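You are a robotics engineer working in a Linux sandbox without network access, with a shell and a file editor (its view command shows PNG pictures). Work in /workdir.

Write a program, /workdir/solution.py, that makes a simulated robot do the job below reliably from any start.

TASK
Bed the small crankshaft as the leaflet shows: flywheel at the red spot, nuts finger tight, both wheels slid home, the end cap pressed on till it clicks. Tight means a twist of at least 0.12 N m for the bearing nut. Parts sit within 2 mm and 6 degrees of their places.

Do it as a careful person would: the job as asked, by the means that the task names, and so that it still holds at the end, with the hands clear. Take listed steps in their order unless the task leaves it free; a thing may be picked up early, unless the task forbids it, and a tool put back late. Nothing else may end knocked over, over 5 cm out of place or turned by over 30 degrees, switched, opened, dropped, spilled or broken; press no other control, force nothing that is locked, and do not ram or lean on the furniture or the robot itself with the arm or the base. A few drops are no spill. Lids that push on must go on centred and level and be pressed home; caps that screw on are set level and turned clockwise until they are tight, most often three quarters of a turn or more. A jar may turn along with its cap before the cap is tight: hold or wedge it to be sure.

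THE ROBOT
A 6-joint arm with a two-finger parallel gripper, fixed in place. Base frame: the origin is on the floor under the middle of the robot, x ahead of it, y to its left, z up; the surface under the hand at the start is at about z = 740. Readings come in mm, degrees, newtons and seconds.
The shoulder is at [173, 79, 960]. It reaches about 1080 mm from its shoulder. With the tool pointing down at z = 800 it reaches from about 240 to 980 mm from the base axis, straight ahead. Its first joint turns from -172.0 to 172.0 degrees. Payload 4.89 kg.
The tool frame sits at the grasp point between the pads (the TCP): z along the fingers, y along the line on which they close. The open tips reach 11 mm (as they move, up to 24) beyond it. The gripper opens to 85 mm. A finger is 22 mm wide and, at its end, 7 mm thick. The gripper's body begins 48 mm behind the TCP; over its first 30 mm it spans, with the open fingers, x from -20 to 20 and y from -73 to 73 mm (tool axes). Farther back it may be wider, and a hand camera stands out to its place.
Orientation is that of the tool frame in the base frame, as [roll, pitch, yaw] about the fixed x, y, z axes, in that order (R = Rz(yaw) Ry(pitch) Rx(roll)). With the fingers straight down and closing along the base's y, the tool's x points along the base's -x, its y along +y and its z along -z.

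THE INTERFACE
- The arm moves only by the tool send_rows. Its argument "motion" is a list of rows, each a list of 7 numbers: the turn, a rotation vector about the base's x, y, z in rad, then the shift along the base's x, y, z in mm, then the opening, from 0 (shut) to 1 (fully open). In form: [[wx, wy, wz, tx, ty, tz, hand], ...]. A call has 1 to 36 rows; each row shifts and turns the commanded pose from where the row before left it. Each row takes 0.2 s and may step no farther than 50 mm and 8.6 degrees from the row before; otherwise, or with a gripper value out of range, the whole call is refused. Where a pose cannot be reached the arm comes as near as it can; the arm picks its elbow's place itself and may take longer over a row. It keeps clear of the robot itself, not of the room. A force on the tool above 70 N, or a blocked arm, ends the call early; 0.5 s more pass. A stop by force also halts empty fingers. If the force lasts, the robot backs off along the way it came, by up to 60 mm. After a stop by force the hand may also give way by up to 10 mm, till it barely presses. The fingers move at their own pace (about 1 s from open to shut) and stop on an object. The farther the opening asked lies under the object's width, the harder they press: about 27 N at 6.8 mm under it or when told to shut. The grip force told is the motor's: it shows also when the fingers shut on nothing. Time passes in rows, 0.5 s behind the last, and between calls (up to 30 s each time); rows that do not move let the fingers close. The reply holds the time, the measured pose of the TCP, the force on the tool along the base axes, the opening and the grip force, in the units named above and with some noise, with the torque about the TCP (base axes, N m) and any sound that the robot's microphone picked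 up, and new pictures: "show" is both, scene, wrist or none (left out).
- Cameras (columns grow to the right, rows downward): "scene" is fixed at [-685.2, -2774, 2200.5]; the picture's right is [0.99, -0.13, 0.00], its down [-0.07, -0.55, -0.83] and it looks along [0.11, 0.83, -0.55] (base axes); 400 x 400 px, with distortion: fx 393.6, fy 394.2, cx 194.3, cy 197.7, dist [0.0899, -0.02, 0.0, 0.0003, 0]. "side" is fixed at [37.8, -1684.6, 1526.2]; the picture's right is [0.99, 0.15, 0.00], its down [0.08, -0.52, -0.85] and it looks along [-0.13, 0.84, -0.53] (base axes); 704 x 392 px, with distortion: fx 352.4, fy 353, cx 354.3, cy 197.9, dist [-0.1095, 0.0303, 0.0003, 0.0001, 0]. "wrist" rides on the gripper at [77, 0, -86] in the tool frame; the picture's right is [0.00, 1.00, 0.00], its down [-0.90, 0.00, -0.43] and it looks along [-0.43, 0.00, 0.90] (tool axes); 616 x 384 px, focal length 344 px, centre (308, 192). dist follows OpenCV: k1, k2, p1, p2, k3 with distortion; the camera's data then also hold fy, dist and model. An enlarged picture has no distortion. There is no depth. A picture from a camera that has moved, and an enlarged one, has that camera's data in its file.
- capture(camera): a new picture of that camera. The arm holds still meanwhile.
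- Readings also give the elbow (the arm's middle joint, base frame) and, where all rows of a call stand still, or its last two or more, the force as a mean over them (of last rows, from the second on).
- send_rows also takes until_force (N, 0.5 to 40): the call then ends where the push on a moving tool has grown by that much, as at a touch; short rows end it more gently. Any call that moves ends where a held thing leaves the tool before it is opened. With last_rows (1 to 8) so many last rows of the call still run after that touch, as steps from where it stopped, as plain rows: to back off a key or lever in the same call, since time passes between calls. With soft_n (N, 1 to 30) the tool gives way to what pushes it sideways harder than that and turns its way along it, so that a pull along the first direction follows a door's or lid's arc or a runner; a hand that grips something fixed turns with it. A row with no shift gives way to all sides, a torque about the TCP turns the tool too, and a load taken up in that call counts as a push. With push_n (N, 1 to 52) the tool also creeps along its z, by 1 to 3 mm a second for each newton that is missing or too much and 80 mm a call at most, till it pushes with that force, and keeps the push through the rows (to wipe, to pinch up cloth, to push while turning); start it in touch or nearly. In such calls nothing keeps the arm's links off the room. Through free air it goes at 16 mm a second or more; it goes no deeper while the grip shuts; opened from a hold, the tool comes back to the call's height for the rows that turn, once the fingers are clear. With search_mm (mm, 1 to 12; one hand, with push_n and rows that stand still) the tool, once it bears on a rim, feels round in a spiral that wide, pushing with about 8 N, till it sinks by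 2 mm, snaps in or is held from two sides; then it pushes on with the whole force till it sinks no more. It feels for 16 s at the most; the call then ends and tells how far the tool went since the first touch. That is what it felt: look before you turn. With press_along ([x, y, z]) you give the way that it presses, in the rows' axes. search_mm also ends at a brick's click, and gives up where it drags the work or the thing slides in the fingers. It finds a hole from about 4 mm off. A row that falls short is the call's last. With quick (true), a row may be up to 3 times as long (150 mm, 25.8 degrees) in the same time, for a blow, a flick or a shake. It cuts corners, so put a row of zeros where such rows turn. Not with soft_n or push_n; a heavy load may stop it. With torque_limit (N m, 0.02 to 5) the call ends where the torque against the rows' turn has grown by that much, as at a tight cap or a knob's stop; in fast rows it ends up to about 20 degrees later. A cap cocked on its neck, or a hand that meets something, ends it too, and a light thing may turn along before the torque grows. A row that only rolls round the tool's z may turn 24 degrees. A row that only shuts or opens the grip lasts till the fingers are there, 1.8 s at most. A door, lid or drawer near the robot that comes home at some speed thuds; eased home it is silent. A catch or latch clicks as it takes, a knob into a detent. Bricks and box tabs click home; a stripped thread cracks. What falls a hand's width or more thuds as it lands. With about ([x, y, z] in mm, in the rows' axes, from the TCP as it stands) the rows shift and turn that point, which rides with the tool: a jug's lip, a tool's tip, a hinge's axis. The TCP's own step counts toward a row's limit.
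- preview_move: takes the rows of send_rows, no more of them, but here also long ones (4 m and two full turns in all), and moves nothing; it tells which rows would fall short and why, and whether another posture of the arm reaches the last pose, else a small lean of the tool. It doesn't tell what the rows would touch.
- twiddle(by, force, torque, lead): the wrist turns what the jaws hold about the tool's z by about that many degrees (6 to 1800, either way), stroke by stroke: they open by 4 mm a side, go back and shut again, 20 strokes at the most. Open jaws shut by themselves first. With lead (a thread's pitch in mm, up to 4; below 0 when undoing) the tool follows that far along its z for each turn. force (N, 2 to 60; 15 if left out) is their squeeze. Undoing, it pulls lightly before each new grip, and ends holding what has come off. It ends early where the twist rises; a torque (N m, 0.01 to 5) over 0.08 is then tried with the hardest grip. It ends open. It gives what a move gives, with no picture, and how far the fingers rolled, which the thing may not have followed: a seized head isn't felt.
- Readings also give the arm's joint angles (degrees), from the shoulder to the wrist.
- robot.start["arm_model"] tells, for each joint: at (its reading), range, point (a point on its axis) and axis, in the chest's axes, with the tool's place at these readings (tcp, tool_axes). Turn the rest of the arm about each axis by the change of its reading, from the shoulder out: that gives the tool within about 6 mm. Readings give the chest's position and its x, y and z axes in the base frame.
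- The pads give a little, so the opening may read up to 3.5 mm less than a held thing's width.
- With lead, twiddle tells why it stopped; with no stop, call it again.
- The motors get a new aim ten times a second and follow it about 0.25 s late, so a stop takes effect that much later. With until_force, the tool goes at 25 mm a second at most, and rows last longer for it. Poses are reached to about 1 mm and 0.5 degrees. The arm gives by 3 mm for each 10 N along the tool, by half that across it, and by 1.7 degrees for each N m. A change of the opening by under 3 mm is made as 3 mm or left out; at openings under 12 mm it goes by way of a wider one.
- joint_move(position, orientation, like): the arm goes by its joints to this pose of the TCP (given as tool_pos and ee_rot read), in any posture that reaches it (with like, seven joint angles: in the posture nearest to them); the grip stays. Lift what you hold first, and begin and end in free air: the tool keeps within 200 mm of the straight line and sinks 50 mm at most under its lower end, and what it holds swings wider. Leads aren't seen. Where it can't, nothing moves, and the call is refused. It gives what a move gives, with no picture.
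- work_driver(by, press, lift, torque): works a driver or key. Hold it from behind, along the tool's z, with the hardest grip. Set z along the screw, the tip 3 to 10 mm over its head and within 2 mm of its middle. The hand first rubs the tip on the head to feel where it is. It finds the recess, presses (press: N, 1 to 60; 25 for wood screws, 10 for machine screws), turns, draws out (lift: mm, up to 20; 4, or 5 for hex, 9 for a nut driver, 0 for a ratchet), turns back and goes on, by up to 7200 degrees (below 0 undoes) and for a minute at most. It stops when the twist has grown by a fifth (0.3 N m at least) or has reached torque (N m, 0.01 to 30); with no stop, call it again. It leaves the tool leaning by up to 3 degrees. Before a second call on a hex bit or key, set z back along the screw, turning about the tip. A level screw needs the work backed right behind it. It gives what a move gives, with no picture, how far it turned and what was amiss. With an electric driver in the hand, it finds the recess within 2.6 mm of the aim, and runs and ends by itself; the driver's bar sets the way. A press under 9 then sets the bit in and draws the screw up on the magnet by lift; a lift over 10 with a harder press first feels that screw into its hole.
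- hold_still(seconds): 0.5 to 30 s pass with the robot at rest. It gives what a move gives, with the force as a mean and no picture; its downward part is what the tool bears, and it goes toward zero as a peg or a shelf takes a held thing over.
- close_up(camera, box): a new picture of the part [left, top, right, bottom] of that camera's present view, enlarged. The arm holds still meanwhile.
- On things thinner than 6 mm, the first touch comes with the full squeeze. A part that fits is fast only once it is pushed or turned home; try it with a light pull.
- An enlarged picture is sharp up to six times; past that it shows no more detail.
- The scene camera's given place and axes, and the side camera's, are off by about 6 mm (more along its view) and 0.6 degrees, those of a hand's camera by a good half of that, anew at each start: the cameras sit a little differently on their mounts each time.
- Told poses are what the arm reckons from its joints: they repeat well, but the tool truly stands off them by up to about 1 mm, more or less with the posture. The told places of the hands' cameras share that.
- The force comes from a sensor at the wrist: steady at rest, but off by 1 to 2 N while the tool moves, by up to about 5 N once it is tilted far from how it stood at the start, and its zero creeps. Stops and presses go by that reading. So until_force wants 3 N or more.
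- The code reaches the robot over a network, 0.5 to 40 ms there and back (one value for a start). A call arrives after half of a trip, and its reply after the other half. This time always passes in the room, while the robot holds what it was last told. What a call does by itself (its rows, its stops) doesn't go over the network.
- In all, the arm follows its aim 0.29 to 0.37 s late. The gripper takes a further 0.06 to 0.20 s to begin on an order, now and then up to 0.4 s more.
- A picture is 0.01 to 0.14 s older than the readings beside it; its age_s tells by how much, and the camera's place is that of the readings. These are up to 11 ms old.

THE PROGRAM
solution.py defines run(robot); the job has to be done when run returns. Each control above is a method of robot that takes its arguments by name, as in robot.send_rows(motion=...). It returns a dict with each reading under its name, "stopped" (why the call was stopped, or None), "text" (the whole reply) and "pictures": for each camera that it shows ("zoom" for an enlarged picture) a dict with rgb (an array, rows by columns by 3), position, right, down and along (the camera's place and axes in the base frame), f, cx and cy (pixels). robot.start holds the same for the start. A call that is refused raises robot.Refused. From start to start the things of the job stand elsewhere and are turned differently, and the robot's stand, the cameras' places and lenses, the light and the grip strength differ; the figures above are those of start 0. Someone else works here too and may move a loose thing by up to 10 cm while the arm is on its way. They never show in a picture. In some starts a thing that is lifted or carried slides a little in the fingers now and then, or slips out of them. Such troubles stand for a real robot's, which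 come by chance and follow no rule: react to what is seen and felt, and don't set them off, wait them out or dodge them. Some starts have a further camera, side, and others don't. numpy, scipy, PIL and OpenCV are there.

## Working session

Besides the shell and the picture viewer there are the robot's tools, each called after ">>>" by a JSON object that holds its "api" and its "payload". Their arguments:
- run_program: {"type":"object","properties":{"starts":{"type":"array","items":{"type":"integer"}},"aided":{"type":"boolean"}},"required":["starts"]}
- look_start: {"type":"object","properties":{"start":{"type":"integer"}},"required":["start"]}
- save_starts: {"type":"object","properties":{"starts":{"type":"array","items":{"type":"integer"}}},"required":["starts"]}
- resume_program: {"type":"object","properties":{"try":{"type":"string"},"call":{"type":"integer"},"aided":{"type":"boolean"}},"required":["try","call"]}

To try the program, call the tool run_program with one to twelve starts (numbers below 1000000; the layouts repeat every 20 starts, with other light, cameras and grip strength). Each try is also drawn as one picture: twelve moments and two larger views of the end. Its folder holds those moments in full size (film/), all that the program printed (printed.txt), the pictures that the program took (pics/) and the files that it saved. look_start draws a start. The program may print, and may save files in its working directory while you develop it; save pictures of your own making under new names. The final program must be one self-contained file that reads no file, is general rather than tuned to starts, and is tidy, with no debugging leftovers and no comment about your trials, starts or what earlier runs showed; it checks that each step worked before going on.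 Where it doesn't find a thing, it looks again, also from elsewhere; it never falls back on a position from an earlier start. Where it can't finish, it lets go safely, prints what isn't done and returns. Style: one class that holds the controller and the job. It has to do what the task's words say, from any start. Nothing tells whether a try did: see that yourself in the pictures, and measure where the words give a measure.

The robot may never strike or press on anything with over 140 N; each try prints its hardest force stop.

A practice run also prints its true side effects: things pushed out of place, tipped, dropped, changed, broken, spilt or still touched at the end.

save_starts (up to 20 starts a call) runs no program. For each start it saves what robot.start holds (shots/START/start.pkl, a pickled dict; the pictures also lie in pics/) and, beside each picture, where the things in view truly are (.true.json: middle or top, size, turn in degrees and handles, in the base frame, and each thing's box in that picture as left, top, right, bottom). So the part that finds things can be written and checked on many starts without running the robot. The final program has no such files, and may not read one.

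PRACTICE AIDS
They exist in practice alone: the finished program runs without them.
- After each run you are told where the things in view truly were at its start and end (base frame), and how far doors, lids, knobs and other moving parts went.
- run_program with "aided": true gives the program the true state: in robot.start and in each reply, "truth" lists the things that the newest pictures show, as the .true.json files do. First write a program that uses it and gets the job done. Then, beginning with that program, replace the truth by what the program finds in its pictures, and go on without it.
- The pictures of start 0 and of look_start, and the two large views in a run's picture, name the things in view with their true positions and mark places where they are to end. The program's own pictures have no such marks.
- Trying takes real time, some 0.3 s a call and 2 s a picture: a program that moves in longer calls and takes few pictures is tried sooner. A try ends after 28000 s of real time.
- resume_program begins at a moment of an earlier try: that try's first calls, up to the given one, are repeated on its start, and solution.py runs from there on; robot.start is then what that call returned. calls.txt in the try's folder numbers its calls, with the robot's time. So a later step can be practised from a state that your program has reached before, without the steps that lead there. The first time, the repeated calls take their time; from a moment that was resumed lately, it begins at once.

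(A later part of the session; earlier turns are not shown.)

```bash
cd /workdir; cat src/c_map.py; cat dev/build.sh; cat dev/x3.py; cat dev/rp.py
```

```text
    # ---- mapping the table

    def cover(self, views):
        """A grid on the table, where it shows something not yet known, and where it is bare."""
        xs, ys = np.meshgrid(np.arange(-380, 420, 2.0), np.arange(-560, 621, 2.0), indexing='ij')
        cells = carry(self.base.pose, np.stack([xs, ys, np.full(xs.shape, 9.5)], -1))
        seen, covered = np.zeros((2, *xs.shape))
        known = [thing for thing in self.things if thing is not self.held]
        for view in views:
            pixels = project(view, cells)
            shown = in_picture(view, pixels) & ~pick_pixels(silhouette(view, known + view.hand, 2.0), pixels)
            seen += shown
            covered += shown & pick_pixels(foreground(view, self.table_tint), pixels)
        return cells, covered > 0.6 * seen, covered < 0.4 * seen

    def patches(self, views):
        """The points of each patch of the table that is covered by something not yet known."""
        cells, covered, _ = self.cover(views)
        labels, count = ndimage.label(ndimage.binary_opening(covered, np.ones((2, 2))), np.ones((3, 3)))
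        sizes = np.bincount(labels.ravel(), minlength=count + 1)
        return [cells[labels == k] for k in range(1, count + 1) if sizes[k] >= 14]

    def add(self, kind, model, pose):
        """Enters a thing in the map. A part may be on a stand, and may have to be drawn off a certain way."""
        self.things.append(Bag(kind=kind, shape=model, pose=pose, fitted=False, stand=None, way_off=None, tries=0))
        return self.things[-1]

    def forget(self, thing):
        self.things = [other for other in self.things if other is not thing]

    def add_pillar(self, kind, points, height):
        middle = np.r_[points.mean(0)[:2], self.table]
        return self.add(kind, pillar_shape(points - middle, height), frame(*middle))

    def map_fixtures(self, views):
        """Finds the leaflet, the room's edge, the rack, and the parts that wait on stands."""
        self.table_tint = np.median(np.vstack([tints(v.image)[:200:4, ::4, 1:].reshape(-1, 2) for v in views]), 0)
        self.map_leaflet(views)
        for patch in self.patches(views):
            if norm(np.ptp(patch, axis=0)) > 350 or norm(patch.mean(0) - self.base.pose[:3, 3]) > 520:
                for piece in np.unique(patch[:, :2] // 150, axis=0):
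                    self.add_pillar('surroundings', patch[(patch[:, :2] // 150 == piece).all(1)],
                                    330 if norm(np.ptp(patch, axis=0)) > 350 else 60)
        for kind in STANDS:
            self.map_stand(views, kind)
        pose = self.find_upright(views, SHAPES['rack'], 15.0)
        if pose is not None:
            self.add('rack', SHAPES['rack'], pose)
        cells, _, bare = self.cover(views)
        clear = ndimage.distance_transform_edt(np.pad(bare, 1))[1:-1, 1:-1] * 2 > 62
        self.free_spots = [np.r_[cell[:2], self.table] for cell in cells[::12, ::12][clear[::12, ::12]]]

    def map_stand(self, views, kind):
        """Finds the stand of this kind of part, with the part on it or else bare."""
        stand, height = STANDS[kind]
        pose = self.find_upright(views, joined(WAITING_SHAPES[kind], stand), height)
        if pose is not None:
            part = self.add(kind, SHAPES[kind], pose)
            part.stand, part.way_off = self.add('stand', stand, pose), -pose[:3, :3] @ WAYS_ON.get(kind, -Z)
        elif (pose := self.find_upright(views, stand, height)) is not None:
            self.add('stand', stand, pose)

    def map_leaflet(self, views):
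        """Finds the leaflet by the straight edge that it turns to the base."""
        for patch in self.patches(views):
            if len(patch) > 5000 and min(cv2.minAreaRect(np.float32(patch[:, :2]))[1]) > 80:
                facing = heading(patch.mean(0) - self.base.pose[:3, 3])
                fronts = []
                for yaw in facing + np.arange(-45, 45, 0.5):
                    local = carry(frame(yaw=-yaw), patch)
                    front = np.percentile(local[:, 0], 0.3)
                    fronts.append(((local[:, 0] < front + 8).sum(), yaw, front, local[local[:, 0] < front + 16, 1]))
                _, yaw, front, along = max(fronts, key=lambda each: each[0])
                ends = np.percentile(along, (0.3, 99.7))
                if 300 < np.ptp(ends) < 500:
                    self.add('leaflet', leaflet_shape(np.ptp(ends) + 6),
                             frame(yaw=yaw) @ frame(front, ends.mean(), self.table))

    def find_upright(self, views, model, height):
        """The pose of something that stands square to the base with its origin at that height."""
        points = np.vstack([np.zeros((0, 3)), *self.patches(views)])
        tiles, counts = np.unique(np.round(points[:, :2] / 50), axis=0, return_counts=True)
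        for turn in (0, 180, 90, -90):
            guesses = []
            for x, y in 50 * tiles[counts > 15]:
                pose = frame(x, y, self.table + height, heading(self.base.pose[:2, 0]) + turn)
                near = sorted((view for view in views if in_picture(view, project(view, pose[:3, 3]), 25)),
                              key=lambda view: norm(view.pose[:3, 3] - pose[:3, 3]))[:3]
                guesses += [(*sweep(near, model, [pose], 27, 1.5)[0], near)] if near else []
            best = None
            for _, pose, near in sorted(guesses, key=lambda guess: -guess[0])[:4]:
                thing = Bag(shape=model, pose=pose)
                share = fit(near, thing, (3, 3, 0.3, 0, 0, 1), self.things)
                if share > 0.62 and (best is None or share > best[0]):
                    best = share, thing.pose
            if best:
                return best[1]
        return None
#!/bin/bash
cd /workdir; cat src/[a-z]_*.py > dev/core.py; cat dev/core.py $1 dev/rec.py > solution.py; python -c "import ast;ast.parse(open('solution.py').read())"


_log = open('log.txt', 'w')
import warnings; warnings.simplefilter('ignore')
def _show(T): return np.r_[T[:3,3], Rotation.from_matrix(T[:3,:3]).as_euler('xyz', degrees=True)[::-1]].round(1).tolist()
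def _L(s, *a): print(f"[{s.robot._n}]", *a, file=_log, flush=True)
_SH = []; _bf = best_fit; _fit = fit; _FS = []
def best_fit(*a, **k):
    r = _bf(*a, **k); _SH.append(round(float(r.share), 2)); return r
def fit(*a, **k):
    r = _fit(*a, **k); _FS.append(round(float(r), 2)); return r
def _wrap(name):
    f = getattr(CrankshaftFitter, name)
    def g(s, *a, **k):
        before = s.held.in_hand.copy() if s.held else None
        p0 = a[0].pose.copy() if name == 'still_there' else None
        old = list(s.things); n0 = s.robot._n; h0 = len(_SH); f0 = len(_FS)
        if name == 'install' and a[0] is STEPS[0]: _pk.dump([Bag(**{**vars(v), 'maps': None}) for v in s.first_views], open('first.pk', 'wb'))
        if name in ('install', 'find_again'): _pk.dump({k: v for k, v in s.__dict__.items() if k not in ('robot', 'reading', 'send', 'first_views')}, open(f'state{n0}.pk', 'wb'))
        r = f(s, *a, **k)
        if name in ('base_in', 'calibrate', 'find_upright'): _L(s, 'SH', name, r is not None, sorted(_FS[f0:])[::-1][:3]); return r
        if name in ('still_there', 'inspect', 'see_held', 'play_of_keep'): _L(s, 'SH', name, (a[-1].kind if name in ('still_there', 'inspect') else s.held.kind).replace(' ', '_'), _SH[h0:])
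        B = inv(s.base.pose)
        if name == 'plan': _L(s, '== plan', a[0].kind, r and (_show(B @ r[0].part.pose), 'cost %.1f' % r[0].cost, 'in_hand', _show(r[0].in_hand), r[0].opening), 'ASIDE' if r and r[1] else '', 'DICE' if len(a) > 1 else '')
        elif name == 'still_there': _L(s, name, r, _show(inv(p0) @ a[0].pose))
        elif name == 'see_held': _L(s, name, (s.held.in_hand - before)[:3,3].round(1), turn_between(before, s.held.in_hand).round(1), 'w', s.reading['width'])
        elif name == 'base_in_view': _L(s, name, _show(B @ r)[:4])
        elif name == 'slide_on': _L(s, name, r, 'off', (B[:3,:3] @ (s.tool() - a[1])[:3,3]).round(1), 'F', (B[:3,:3] @ s.reading['ft_force']).round(0), 'calls', s.robot._n - n0, str(s.reading['stopped'])[:50])
        elif name == 'inspect': _L(s, name, r if r is None else 'short %.1f' % r, _show(B @ a[1].pose))
        elif name == 'lose': _L(s, '!! lose', a[0].kind, carry(B, a[1]).round(), 'DROP' if before is not None else 'not held')
        elif name == 'novelties': _L(s, name, [(carry(B, p.mean(0)).round().tolist(), len(p)) for p in r])
        elif name in ('remap', 'map_parts', 'search_space', 'search_table'): _L(s, name, [(t.kind[:4], _show(B @ t.pose)) for t in s.things if not any(t is o for o in old)])
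        elif name == 'install': pass
        elif name == 'see_crank': _L(s, name, _show(B @ r[0])[:3], r[1] if r[1] is None else round(r[1], 1), _SH[h0:], [(t['centre'], t['foot_top_z']) for _, _, q in s.robot._log[-1:] for t in q['truth'] if 'crank' in t['name']])
        elif name == 'play_of_keep': _L(s, name, (B[:3,:3] @ r).round(2))
        elif name == 'offer': _L(s, name, r is not None and _show(B @ r))
        else: _L(s, name, r, str(s.reading['stopped'] or '')[:40], s.heard[-12:], _show(B @ s.tool())[:3])
        return r
    setattr(CrankshaftFitter, name, g)
for _n in 'base_in calibrate find_upright play_of_keep install find_again plan still_there take see_held base_in_view offer slide_on tighten push_home press_cap inspect put_aside set_down map_parts search_space search_table novelties lose see_crank'.split():
    if hasattr(CrankshaftFitter, _n): _wrap(_n)


def _report(s):
    t = open('log.txt').read()
    print('drops', t.count('DROP'), 'moved', t.count('not held'), 'plans', t.count('== plan'), 'offerF', t.count('offer False'), 'slideF', t.count('slide_on False'), 'rolls', [l.split('] ')[2].split()[0] for l in t.splitlines() if 'see_crank' in l])
    _pk.dump((s.mount, [(t.kind, t.pose, None, t.shape.solids) for t in s.things]), open('map.pk', 'wb'))
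    if 'truth' in s.robot.start and s.base:
        s.look_from(s.viewpoint(carry(s.base.pose, (0, 0, 60)), 380, heading(s.base.pose[:2, 3]), k) for k in (20, 35, 5))


def run(robot):
    s = CrankshaftFitter(robot)
    try: s.work()
    finally: _report(s)
import sys,pickle,time,glob,os
_src=''.join(open(f).read() for f in sorted(glob.glob('/workdir/src/[a-z]_*.py')))
_f=f'/tmp/core_{os.getpid()}.py'; open(_f,'w').write(_src); exec(compile(_src,_f,'exec'))
np.set_printoptions(precision=2,suppress=True,linewidth=170)
def recs(run):
    out=[]
    with open(glob.glob(f'/workdir/runs/*{run}/rec.pkl')[-1] if '/' not in run else run,'rb') as f:
        while True:
            try: out.append(pickle.load(f))
            except EOFError: return out
def dec(r):
    r=dict(r); r['pictures']={k:{**p,'rgb':cv2.imdecode(np.frombuffer(p['rgb'],np.uint8),1)} for k,p in r['pictures'].items()}; return r
class Fake:
    Refused=KeyError
    def __init__(s,run): s.R=recs(run); s.start=dec(s.R[0][2]); s.i=0
    def __getattr__(s,name):
        def call(**kw):
            s.i+=1
            if s.i>=len(s.R): raise EOFError('end of record')
            assert s.R[s.i][0]==name,(s.i,name,s.R[s.i][0]); return dec(s.R[s.i][2])
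        return call
def allviews(s,R):
    """call number -> view, with the fitter's present mount"""
    out={}; keep=s.reading
    for i,(n,kw,r) in enumerate(R):
        if 'tool_pos' in r: s.reading=r
        if i and r['pictures']: v=s.view_of(list(dec(r)['pictures'].values())[0]); v.w=s.reading['width']; out[i]=v
    s.reading=keep
    return out
def draw(v,things,others=(),k=1,col=(0,0,255)):
    im=cv2.resize(np.uint8(v.image),None,fx=k,fy=k)
    for t in things:
        o,px,n=visible_edges(v,t,others)
        for p in px: cv2.circle(im,tuple((((p+.5)*k-.5)*16).astype(int)),12,col,-1,cv2.LINE_AA,4)
    return im
def sheet(ims,f,cols=3):
    ims=list(ims)
    while len(ims)%cols: ims.append(ims[0]*0)
    cv2.imwrite(f,np.vstack([np.hstack(ims[i:i+cols]) for i in range(0,len(ims),cols)])[...,::-1])
def show(T): return np.r_[T[:3,3],Rotation.from_matrix(T[:3,:3]).as_euler('xyz',degrees=True)[::-1]]
RUNS=[os.path.basename(f) for f in sorted(glob.glob('/workdir/runs/01[456]_*'),key=lambda f:int(f.split('start')[1])%20)]
def loadmap(run):
    f=Fake(run); s=CrankshaftFitter(f); s.mount,T=pickle.load(open(f'/workdir/runs/{run}/map.pk','rb'))
    for kind,pose,part,solids in T:
        t=s.add(kind,STANDS[part][0] if kind=='stand' and part else SHAPES[kind] if kind in SHAPES else shape(solids,spacing=3 if kind=='unknown' else 5 if kind=='leaflet' else 12),pose)
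        if kind in STANDS: t.way_off=-pose[:3,:3]@WAYS_ON.get(kind,-Z)
    s.base=s.things[0]; s.table=s.base.pose[2,3]; s.f=f
    s.free_spots=[carry(s.base.pose,(x,y,0)) for x in range(-300,200,24) for y in range(-440,520,24)]
    return s
def nearest_view(V,t):
    return min(V,key=lambda v:norm(project(v,t.pose[:3,3])-np.array(v.image.shape[1::-1])/2))
def crop(im,v,t,k=1,r=110):
    c=((project(v,t.pose[:3,3])+.5)*k).astype(int); p=cv2.copyMakeBorder(im,r,r,r,r,cv2.BORDER_CONSTANT); return p[c[1]:c[1]+2*r,c[0]:c[0]+2*r]

def loadstate(run,n=None):
    """the fitter as it stood at the last state dump up to call n"""
    f=Fake(run); s=CrankshaftFitter(f); d=glob.glob(f'/workdir/runs/*{run}')[-1]
    ns=sorted(int(os.path.basename(p)[5:-3]) for p in glob.glob(d+'/state*.pk')); k=max(x for x in ns if n is None or x<=n)
    s.__dict__.update(pickle.load(open(f'{d}/state{k}.pk','rb'))); s.f=f; f.i=k
    s.reading=next(r for _,_,r in f.R[k::-1] if 'tool_pos' in r)
    for t in s.things:
        if t.kind in SHAPES: t.shape=SHAPES[t.kind]
    return s
```

```bash
cd /workdir; sed -n 1,834p src/a_geom.py | grep -n -E '^def |^[A-Z_]+ =' ; sed -n '/^def likely_poses/,/^def [a-z_]*(.*$/p' src/a_geom.py; ls runs/048_start343/pics | sed -n '/^588/p'; cat runs/048_start343/pics/588_zoom.json; sed -n 505,545p runs/048_start343/calls.txt
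```

```text
23:def frame(x=0.0, y=0.0, z=0.0, yaw=0.0, pitch=0.0, roll=0.0):
30:def nudge(change):
37:def moved(pose, shift):
43:def placed(pose, point):
47:def carry(pose, points):
51:def turn_between(a, b):
55:def heading(vector):
59:def wrap(angle, period=360):
63:def unit(vector):
67:def block(xs, ys, zs):
71:def polygon(centre, radius, axis, count, start=0.0, span=360.0):
83:def ring(centre, radius, axis=2):
87:def line(a, b, trim=1.0):
96:def outline(corners, z, closed=True, trim=1.0):
101:def rectangle(xs, ys, z):
105:def uprights(corners, low, high):
109:def rod(axis, low, high, radius, at=(0, 0)):
113:def flanks(rods, eye):
128:def skin(corners, spacing=3.0):
139:def shape(solids=(), edges=(), rods=(), bars=(), spacing=2.0, mirrors=()):
156:def screened(points, eye, faces):
171:PEDESTAL_Y = 50.0     # the base's frame has y along the shaft, the red spot at -y
172:STUD_X = 27.0
173:SHAFT_Z = 75.0
174:PEDESTAL_TOP = 93.0
175:KEEP_TOP = 103.0
176:STUD_TOP = 111.5
177:RED_SPOT = (-36.0, -98.0, 12.5)
178:NUT_TORQUE = 0.24     # N m: finger tight, and well over the least that is asked
179:NUT_PITCH = 1.25
180:SIDES = (-1, 1)
183:def base_shape():
197:def bearing_shape():
213:def keep_shape():
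223:def nut_shape(chamfer=0.0):
233:def oiler_shape():
240:def crankshaft_shape(any_roll=False):
257:def flywheel_shape():
268:def cap_shape():
275:def pinion_shape():
282:def stand_shape(ys, peg, low, high):
291:def cradle_shape():
300:def rack_shape():
305:def leaflet_shape(width):
311:def pillar_shape(points, height):
318:def joined(a, b):
323:SHAPES = {
328:HELD_SHAPES = {**SHAPES, 'nut': nut_shape(0.5)}
329:WAITING_SHAPES = {**SHAPES, 'crankshaft': crankshaft_shape(any_roll=True)}
330:STANDS = {    # what the part waits on, and the height of the part's axis there
336:RESTS = {    # how a part can lie: its turn, the height of its middle, and the yaw after which it looks the same
349:def turns_about(axis, count):
353:def hold(axis, width, face, point=(0, 0, 0), depth=0.0, cost=0.0):
360:def flipped(turns, axis):
364:TWINS = {    # the turns that leave a part as it was
369:GRIPS = {
392:WAYS_ON = {'flywheel': Y, 'end cap': Y, 'pinion': -Y}    # all else goes on downwards
395:def step(kind, place, entry, early=0.0):
406:STEPS = [
418:COUNTS = Counter(each.kind for each in STEPS)
421:def quarter_turns(step, pose):
427:def at_rest(kind, pose, level):
436:DOWN = frame(pitch=180)    # fingers down and closing along y, the camera on the robot's side
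437:SHOULDER = np.array([60.0, 0.0, 960.0])    # where the arm's first two axes meet
438:CAMERA_TILT = 25.5
439:TABLE_Z = 740.0
440:HOVER = 55.0      # how far back from a grip the hand looks at the part
441:RELEASE = 8.0     # how much the fingers open to let go
444:def tip_length(opening):
449:def hand_boxes(opening):
462:def hand_things(tool, opening):
469:def pad_shape(opening):
479:def purchase(face, width):
485:def posture(tool):
499:def reachable(tool, spare=8):
504:def strain(tool):
510:def way_between(start, end, count):
524:def lowest(tool, boxes):
528:def lean_of(tool):
532:def box_round(part, pose):
537:def box_distance(points, boxes):
549:def overlap(model, pose, cloud):
556:def arm_gap(tool, boxes, cloud, table):
567:def project(view, points):
572:def on_level(view, pixels, z):
579:def in_picture(view, pixels, margin=3):
583:def pick_pixels(image, pixels):
588:def silhouette(view, things, grow=0.0):
602:def tints(image):
608:def foreground(view, table_tint):
615:def edge_maps(view):
630:def visible_edges(view, thing, others=()):
653:def nearest_edges(view, pixels, normals, reach):
672:def edge_misses(view, thing, others, reach):
688:def fit(views, thing, spread, others=(), reaches=(3.0, 2.0, 1.2, 0.8, 0.8), axes=np.eye(3), anchors=()):
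722:def support(views, thing, others=()):
729:def merit(views, thing, others=()):
734:def best_fit(views, model, poses, spread, others=(), reaches=(2.0, 1.2, 0.8, 0.8), axes=np.eye(3)):
744:def sweep(views, model, poses, radius, step, ways=(X, Y)):
766:def shrunk(view, factor):
773:def differences(old, new):
784:def depths(view, things):
794:def likely_poses(kind, points):
820:def coarse_to_fine(views, kind, poses, others):
def likely_poses(kind, points):
    """Random poses of a part, most of them turned to suit the ground plan of the space that these points fill.

    They come in lots: one for the bottom of that space, then one for each of its fullest pieces.
    """
    model, count, dice = SHAPES[kind], 3000 if len(TWINS[kind]) < 5 else 800, np.random.default_rng(0)
    centre = model.skin.mean(0)
    hull = model.corners[ConvexHull(model.corners).vertices] - centre
    lying = [(frame(yaw=yaw) @ turn)[:3, :3] for turn, _, period in RESTS[kind] for yaw in range(0, period or 1, 4)]
    turns = np.vstack([lying, Rotation.from_quat(dice.normal(size=(100000, 4))).as_matrix()])
    unlike = norm([np.ptp(way @ turns @ hull.T, axis=1) - np.ptp(points @ way)
                   for way in polygon((0, 0, 0), 1, 2, 8, span=180)[:, :3]], axis=0)
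    unlike[:len(lying)] -= 80
    pieces = np.round(points / (8 + 0.2 * model.size))
    names, sizes = np.unique(pieces, axis=0, return_counts=True)
    for piece in [None, *names[np.argsort(-sizes)[:9]]]:
        chosen = turns[np.argsort(unlike - 20 * dice.gumbel(size=len(turns)))[:count]]
        if piece is None:
            middle = np.r_[points.mean(0)[:2], points[:, 2].min()] - np.outer((chosen[:, 2] @ hull.T).min(1), Z)
        else:
            middle = points[(pieces == piece).all(1)].mean(0)
        poses = np.tile(frame(), (count, 1, 1))
        poses[:, :3, :3], poses[:, :3, 3] = chosen, middle - chosen @ centre
        yield poses


def coarse_to_fine(views, kind, poses, others):
588_zoom.json
588_zoom.png
{"position": [835.0, 116.9, 940.8], "right": [-0.7095, 0.7047, -0.0007], "down": [0.6103, 0.615, 0.4993], "along": [0.3522, 0.3539, -0.8665], "f": 1082.7, "cx": 306.4, "cy": 377.7, "age_s": 0.023}505 1497.8 s send_rows
506 1499.0 s send_rows
507 1500.2 s send_rows
508 1501.3 s send_rows
509 1503.4 s send_rows
510 1507.3 s send_rows
511 1507.3 s capture
512 1510.0 s send_rows
513 1510.1 s capture
514 1512.6 s send_rows
515 1512.7 s capture
516 1515.0 s send_rows
517 1515.0 s capture
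518 1517.8 s send_rows
519 1519.1 s send_rows
520 1519.1 s capture
521 1521.9 s send_rows
522 1521.9 s capture
523 1523.6 s send_rows
524 1523.7 s capture
525 1526.5 s send_rows
526 1526.5 s capture
527 1529.2 s send_rows
528 1529.3 s capture
529 1536.1 s send_rows
530 1537.4 s send_rows
531 1537.4 s close_up
532 1542.3 s send_rows
533 1543.6 s send_rows
534 1543.6 s close_up
535 1547.4 s send_rows
536 1547.5 s close_up
537 1579.3 s send_rows
538 1579.3 s close_up
539 1580.7 s send_rows
540 1584.9 s send_rows
541 1586.2 s send_rows
542 1586.2 s close_up
543 1587.6 s send_rows
544 1591.1 s send_rows
545 1591.1 s close_up
```

```bash
cd /workdir; cat src/e_plan.py; sed -n 1,145p src/f_work.py
```

```text
    # ---- choosing a grip

    def rub(self, part, way, cloud):
        """How much a part rubs on the cloud as it goes off by that shift, and straight up from there."""
        cloud = cloud[norm((cloud - part.pose[:3, 3])[:, :2], axis=1) < part.shape.size + 70]
        path = [far * unit(way) for far in np.arange(3, norm(way), 4)] + [way + up * Z for up in range(0, 100, 6)]
        return sum(max(0, overlap(part.shape, moved(part.pose, shift), cloud) - 1.5) for shift in path)

    def ways_out(self, part, cloud):
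        """The shifts that best take a part clear of the cloud."""
        if part.way_off is not None:
            return [36 * part.way_off]
        if not self.rub(part, HOVER * Z, cloud):
            return [HOVER * Z]
        ways = [HOVER * Z] + [far * frame(yaw=heading(part.pose[:2, 1]) + yaw, pitch=-rise)[:3, 0]
                              for rise, far in ((50, 55), (5, 36), (5, 70)) for yaw in range(0, 360, 45)]
        rubs = [self.rub(part, way, cloud) for way in ways]
        return [way for way, rub in zip(ways, rubs) if rub < min(rubs) + 1][:6]

    def grips(self, part, dice=None):
        """Ways to close on the part as it lies: cost, tool pose, width and the opening to come with.

        With dice they are varied at random, and shallower, to find one that fits into a tight spot.
        """
        known, floor = set(), self.table
        if part.way_off is None and not (dice and dice.random() < 0.5):
            floor = max(floor, box_round(part, part.pose)[0, 0, 2] - 0.5)
        for grip, twin, side in itertools.product(GRIPS[part.kind], TWINS[part.kind], SIDES):
            across, spot = side * (part.pose @ twin)[:3, :3] @ grip.axis, carry(part.pose @ twin, grip.point)
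            name = tuple(np.round(np.r_[across, spot, grip.depth, grip.width], 2))
            most_level = np.abs(part.pose[2, :3] @ np.array(TWINS[part.kind])[:, :3, :3] @ grip.axis).min()
            if abs(across[2]) > min(0.6, most_level + 0.13) or name in known:
                continue
            known.add(name)
            down = unit(across * across[2] - Z)
            upright, face = frame(*spot), carry(part.pose @ twin, grip.face)
            upright[:3, :3] = np.c_[np.cross(across, down), across, down]
            lever, boxes = abs((spot - part.pose[:3, 3]) @ upright[:3, 0]), hand_boxes(grip.width)
            for lean, aside in itertools.product(np.arange(-60, 61, 7.5), (0, -4, 4, -8, 8)):
                more_lean, more_aside, shallower = dice.uniform((-4, -2, 0), (4, 2, 8)) if dice else (0, 0, 0)
                leaning = (upright @ frame(x=aside + more_aside, pitch=lean + more_lean)
                           @ frame(z=grip.depth - shallower - tip_length(grip.width)))
                lift = max(0, floor + 1.5 - lowest(leaning, boxes))
                tool = moved(leaning, lift * Z)
                firmness = purchase(carry(inv(tool), face), grip.width)
                if lift > 9 or firmness < 1.3 or not reachable(tool):
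                    continue
                blind = 0 if part.way_off is None else max(0, -tool[:3, 0] @ part.way_off)
                again = sum(norm(way_between(tool, other, None)) < 12 for other in self.failed)
                effort = (grip.cost + lever / 12 + strain(tool) + 3 * blind + 1.5 * again + abs(aside) / 3
                          + max(0, 3 - firmness))
                for margin, more in ((12, 0), (8, 1.2), (5, 3)):
                    yield effort + more, tool, grip.width, min(grip.width + margin, 85)

    def least_gap(self, poses, opening, cloud):
        """How far, up to 4 mm, the hand stays clear of the cloud at these poses; 0 if it comes too near."""
        least, boxes = 4.0, hand_boxes(opening)
        for pose in poses:
            least = min(least, arm_gap(pose, boxes, cloud, self.table))
            if least < 0.8:
                return 0.0
        return least

    def gap_for(self, part, tool, width, opening, cloud, ways):
        """How far the hand stays clear as it comes to the part and goes off with it, and by which of the ways."""
        hover = tool @ frame(z=-HOVER)
        way_in = [tool @ frame(z=-back) for back in (0, 8, 18, 35)] + [moved(hover, up * Z) for up in (0, 30, 60)]
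        own, boxes = carry(part.pose, part.shape.skin), hand_boxes(opening)
        if not reachable(hover, 2) or any(box_distance(carry(inv(pose), own), boxes) < 1 for pose in way_in):
            return 0.0, None
        coming, backwards = self.least_gap(way_in, opening, cloud), (hover - tool)[:3, 3]
        for way in ways + [backwards] * (part.way_off is None) if coming else ():
            way_out = [moved(tool, share * way) for share in (0, 0.15, 0.35, 0.65, 1)] + [moved(tool, way + 30 * Z)]
            going = reachable(way_out[-2], 2) and self.least_gap(way_out, width, cloud)
            if going and (way is not backwards or self.rub(part, way, cloud) < 1):
                return min(coming, going), way
        return 0.0, None

    def berth(self, in_hand, width, goals, cloud, most_lean, way=-Z, entry=10.0, slack=0.0):
        """The best tool pose that brings a part so held to one of the goals, if there is one.

        A grip is chosen with no slack, so that there is some to give once the part is in the hand.
        """
        tools = [goal @ inv(in_hand) for goal in goals]
        tools = [tool for tool in tools if lean_of(tool) < most_lean + 10 * slack and reachable(tool, 8 - 6 * slack)
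                 and reachable(moved(tool, -(entry + 12) * way), 2 - 2 * slack)]
        for tool in sorted(tools, key=strain):
            poses = [(moved(tool, -far * way), width) for far in np.arange(0, entry + 13, 9)]
            poses += [(tool @ frame(z=-back), width + RELEASE) for back in (0, 10, 25, 45)]
            if all(self.room(pose, hand_boxes(each), cloud) > 0.7 - 2 * slack for pose, each in poses):
                return tool
        return None

    def berth_on_base(self, step, in_hand, width, base_pose, cloud, slack=0.0):
        """The tool pose at which a part so held is let go on the base."""
        goal = base_pose @ moved(step.place, -step.early * step.way)
        if step.kind == 'nut' and norm(in_hand[:2, 3]) > 1 + slack:
            return None
        return self.berth(in_hand, width, [goal @ twin for twin in step.twins], cloud, step.most_lean,
                          base_pose[:3, :3] @ step.way, step.entry - step.early, slack)

    def open_spots(self, part):
        """A few free spots, apart from each other, that are handy and have room round them; and what is near each."""
        tree, options = KDTree(self.cloud(self.base.pose[:3, 3], 900, [part])[:, :2]), []
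        for spot in self.free_spots:
            gap = tree.query(spot[:2])[0]
            if gap > 45 + part.shape.size:
                awkward = abs(norm((spot - SHOULDER)[:2]) - 480) - 2 * min(gap, 110 + part.shape.size)
                options.append((awkward + norm(spot - part.pose[:3, 3]) / 4, spot))
        spots = []
        for _, spot in sorted(options, key=lambda option: option[0]):
            if len(spots) < 5 and all(norm(spot - other) > 100 for other in spots):
                spots.append(spot)
        return [(spot, self.cloud(spot, 400, [part])) for spot in spots]

    def can_tip(self, step, part, pose):
        """Whether the part, if it lay so, could be gripped for the next quarter turn that it needs."""
        turns = quarter_turns(step, pose)
        rests = [rest[0] @ twin for rest in RESTS[part.kind] for twin in TWINS[part.kind]
                 if quarter_turns(step, rest[0]) < turns]
        ghost = Bag(kind=part.kind, shape=part.shape, pose=pose, way_off=None)
        cloud = self.cloud(pose[:3, 3], 400, [part])
        return not turns or any(
            min(lean_of(rest @ inv(pose) @ tool) for rest in rests) < 48
            and self.gap_for(ghost, tool, width, opening, cloud, [HOVER * Z])[0]
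            for _, tool, width, opening in self.grips(ghost) if lean_of(tool) > 40 and opening > min(width + 10, 84))

    def table_berths(self, step, part, turns, most_lean):
        """A function that finds a tool pose at which to put the part down so that it needs so many quarter turns."""
        rests = [(turn, height) for turn, height, _ in RESTS[part.kind] if quarter_turns(step, turn) == turns]
        spots, tippable = self.open_spots(part), {}

        def find(in_hand, width, slack=0.0):
            for (k, (turn, height)), fall in itertools.product(enumerate(rests), (0.5, 4) if turns else (0.5,)):
                twins = [twin for twin in TWINS[part.kind]
                         if lean_of(turn @ twin @ inv(in_hand)) < most_lean + 10 * slack]
                twins = sorted(twins, key=lambda twin: lean_of(turn @ twin @ inv(in_hand)))[:2]
                low = [lowest(frame(z=height + fall) @ turn @ twin @ inv(in_hand), hand_boxes(width)) for twin in twins]
                for spot, cloud in spots if max(low, default=-9) > 0.7 - 2 * slack else ():
                    tools = []
                    for yaw in range(0, 360, 45):
                        rest = frame(*spot + height * Z, yaw) @ turn
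                        tool = self.berth(in_hand, width, [moved(rest, fall * Z) @ twin for twin in twins], cloud,
                                          most_lean, slack=slack)
                        tools += [(strain(tool), (*spot, yaw, k), rest, tool)] if tool is not None else []
                    for _, name, rest, tool in sorted(tools, key=lambda each: each[0]):
                        if name not in tippable:
                            tippable[name] = self.can_tip(step, part, rest)
                        if tippable[name]:
                            return tool
            return None
        return find

    def grip_chooser(self, part, dice):
        """A function that gives the easiest grip on the part for which berth_for finds a pose to let it go at."""
        cloud = self.cloud(part.pose[:3, 3], 400, [part])
        ways, gaps = self.ways_out(part, cloud), {}
        grips = sorted((grip for _ in range(3 if dice else 1) for grip in self.grips(part, dice)),
                       key=lambda grip: grip[0])

        def choose(berth_for):
            best, berths = None, {}
            for k, (cost, tool, width, opening) in enumerate(grips):
                if best and cost >= best.cost:
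                    break
                in_hand, name = inv(tool) @ part.pose, tool.tobytes()
                if k not in gaps and berths.get(name, True):
                    gaps[k] = self.gap_for(part, tool, width, opening, cloud, ways)
                gap, way = gaps.get(k, (0, None))
                if gap and not (best and cost + 4 / gap - 1 >= best.cost):
                    if name not in berths:
                        berths[name] = berth_for(in_hand, width) is not None
                    if berths[name]:
                        best = Bag(part=part, cost=cost + 4 / gap - 1, in_hand=in_hand, width=width,
                                   opening=opening, gap=gap, way_out=way)
            return best
        return choose

    def plan(self, step, dice=None):
        """A grip that brings a part to its place, or else to a free spot and nearer to its way up.

        With the second kind comes the function that finds the tool pose at that spot.
        Parts that have fallen on the base are taken first, as they may be in the way.
        """
        parts = self.loose(step.kind)
        cloud = self.cloud(carry(self.base.pose, step.place[:3, 3]), 400, parts)
        on_base = lambda in_hand, width: self.berth_on_base(step, in_hand, width, self.base.pose, cloud)
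        ranks = [((np.abs(carry(inv(self.base.pose), part.pose[:3, 3])[:2]) > (55, 120)).any(),
                  quarter_turns(step, part.pose)) for part in parts]
        for rank in sorted(set(ranks)):
            group = [(part, self.grip_chooser(part, dice)) for part, own in zip(parts, ranks) if own == rank]
            turns = rank[1]
            for fewer, most_lean in [(None, None)] * (turns < 2) + [(1, 48)] * (turns > 0) + [(0, 62), (1, 62)]:
                options = []
                for part, choose in group:
                    aside = None if fewer is None else self.table_berths(step, part, turns - fewer, most_lean)
                    grip = choose(aside or on_base)
                    options += [(grip, aside)] if grip else []
                if options:
                    return min(options, key=lambda option: option[0].cost
                               + norm((option[0].part.pose - self.base.pose)[:3, 3]) / 1000)
        return None

    # ---- taking and letting go

    def still_there(self, part):
        """Looks for the part from where the hand is, and corrects its pose."""
        view = self.picture(part.pose[:3, 3], np.clip(2.6 * part.shape.size, 70, 190))
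        others = [thing for thing in self.things if thing is not part]
        if part.stand:
            model = WAITING_SHAPES[part.kind]
            both = Bag(shape=joined(model, part.stand.shape), pose=part.pose)
            fit([view], both, (1.5, 1.5, 0.3, 0, 0, 0.5), [thing for thing in others if thing is not part.stand],
                (2, 1.2, 0.8, 0.8))
            along = np.abs(both.pose[:3, 1])
            seen = best_fit([view], model, [both.pose], 0.2 + np.r_[along, 0, 0, 0], others, (1.2, 0.8))
        else:
            turned = [placed(frame(yaw=yaw) @ part.pose, part.pose[:3, 3]) for yaw in range(-16, 17, 4)]
            swept = [pose for _, pose in sweep([view], part.shape, turned, 12, 1)[:2]]
            seen, shifted = (best_fit([view], part.shape, poses, (1.5, 1.5, 0.3, 0, 0, 3), others)
                             for poses in ([part.pose], swept))
            seen = shifted if shifted.share > seen.share + 0.08 else seen
        if seen.share > 0.55:
            part.pose = seen.pose
        return seen.share > 0.55

    def take(self, grip, anyhow):
        """Tries to pick the part up; with anyhow, a second try may also hold it by a narrower place than was meant."""
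        part, planned = grip.part, grip.part.pose @ inv(grip.in_hand)
        self.set_opening(grip.opening)
        self.failed.append(planned)
        part.tries += 1
        if part.tries < 5 and not self.travel(planned @ frame(z=-HOVER)):
            return
        if part.tries == 5 or not self.still_there(part):
            self.lose(part, part.pose[:3, 3])
            return
        tool = part.pose @ inv(grip.in_hand)
        if norm(way_between(planned, tool, None)) > min(4, grip.gap + 1):
            self.failed.pop()
            return
        self.reach(tool @ frame(z=-32), 0.8)
        if self.move(tool, step=5, settle=2, until_force=8):
            self.set_opening(0)
            narrower = grip.width - self.reading['width']
            if -3.2 < narrower < max(4, 0.4 * grip.width * (anyhow and part.tries > 1)):
                off = (inv(self.tool()) @ part.pose - grip.in_hand)[:3, 3] * (1, 0, 1)
                part.in_hand, self.held = moved(grip.in_hand, off), part
                part.width = grip.width if narrower < 4 else self.reading['width']
                may_be_caught = not part.stand and box_round(part, part.pose)[0, 0, 2] > self.table + 3
                self.shift(grip.way_out, step=12, **({'until_force': 25} if may_be_caught else {}))
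                part.stand, part.way_off, part.tries = None, None, 0
                self.failed.pop()
                return
            self.set_opening(grip.opening)
        self.move(tool @ frame(z=-HOVER))
        if not self.still_there(part):
            self.lose(part, part.pose[:3, 3])

    def let_go(self, way=-Z):
        """Takes the push along that way off the part, opens, and draws the hand back."""
        part, self.held = self.held, None
        pushed = (self.aim - self.tool())[:3, 3] @ way
        if pushed > 1:
            self.shift(-pushed * way, settle=1)
        part.pose = self.tool() @ part.in_hand
        self.set_opening(part.width + RELEASE)
        self.move(self.aim @ frame(z=-45), step=15)

    def see_held(self):
        """Finds how far the part has slid down in the fingers, or swung round between them."""
        part, model, tool = self.held, HELD_SHAPES[self.held.kind], self.tool()
        pose, pivot = tool @ part.in_hand, frame(z=tip_length(part.width) - 5)
        view = self.picture(pose[:3, 3], np.clip(2.8 * part.shape.size, 55, 150))
        aside = unit(np.cross(tool[:3, 1], Z))
        down = np.cross(aside, tool[:3, 1])
        swings = (0,) if part.kind == 'nut' else range(-30, 31, 3)
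        swung = [tool @ pivot @ frame(pitch=swing) @ inv(pivot) @ part.in_hand for swing in swings]
        guesses = (sweep([view], model, swung, 10, 0.5, (down,))[:3]
                   + sweep([view], model, [pose], 10, 0.5, (down,))
                   + sweep([view], model, swung, 8, 1, (down, aside))[:2])
        options = []
        for guess in [pose] + [guess for _, guess in guesses]:
            seen = best_fit([view], model, [guess], (0.3, 0.2, 1, 0.1, 0.4, 0.1), (), (1.5, 1.2, 0.8, 0.6),
                            np.c_[aside, tool[:3, 1], down])
            slide = (seen.pose - pose)[:3, 3]
            doubt = (min(0.09, 0.02 * norm(turn_between(pose, seen.pose))) + min(0.12, 0.04 * abs(slide @ aside))
                     + 0.005 * norm(slide))
            options.append((seen.share - doubt, seen.pose))
        part.in_hand = inv(tool) @ max(options, key=lambda option: option[0])[1]

    def put_aside(self, berth_for):
        """Puts the part in the hand down on a free spot, at the tool pose that berth_for gives."""
        part = self.held
        self.travel(self.raised(self.aim, self.table + 120))
        if not self.held:
            return
        self.see_held()
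        tool = berth_for(part.in_hand, part.width, slack=1)
        if tool is None or not self.travel(moved(tool, 15 * Z)):
            self.set_down()
        elif self.held:
            self.move(moved(tool, -1.2 * Z), step=3, settle=1, until_force=5)
            if self.held:
                self.let_go()
                part.pose = at_rest(part.kind, tool @ part.in_hand, self.table)

    def set_down(self):
        """Lowers whatever is in the hand onto a free spot, just as it hangs, and lets it go."""
        part = self.held
        for spot, cloud in self.open_spots(part) if part else ():
            tool = moved(self.aim, spot - carry(self.aim, part.in_hand[:3, 3]))
            tool = moved(tool, Z * (self.table + 12 - lowest(tool, self.bulk())))
            if reachable(tool) and self.room(tool, self.bulk(), cloud) > 5 and self.travel(tool) and self.held:
                self.shift(-25 * Z, step=2.5, settle=1, until_force=5)
                if self.held:
                    self.let_go()
                    self.lose(part, spot)
            if not self.held:
                return

    def fetch(self, step):
        """Gets a part for the step into the hand, held so that it can go to its place."""
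        searches, dead_ends, dice = 0, 0, np.random.default_rng(0)
        for _ in range(20):
            if self.astray is not None:
                point, self.astray = self.astray, None
                self.find_again(step, point, quickly=not searches and not dead_ends)
                searches += 1
            grip, berth_for = self.plan(step) or self.plan(step, dice) or (None, None)
            if grip:
                self.take(grip, anyhow=bool(berth_for))
                if self.held and berth_for:
                    self.put_aside(berth_for)
                if self.held:
                    return
            elif dead_ends < 3:
                dead_ends += 1
                self.astray = self.base.pose[:3, 3]
                for part in self.loose(step.kind):
                    self.lose(part, part.pose[:3, 3])
            else:
                break
        raise RuntimeError(f'no {step.kind} could be found and picked up')

    # ---- putting on
```

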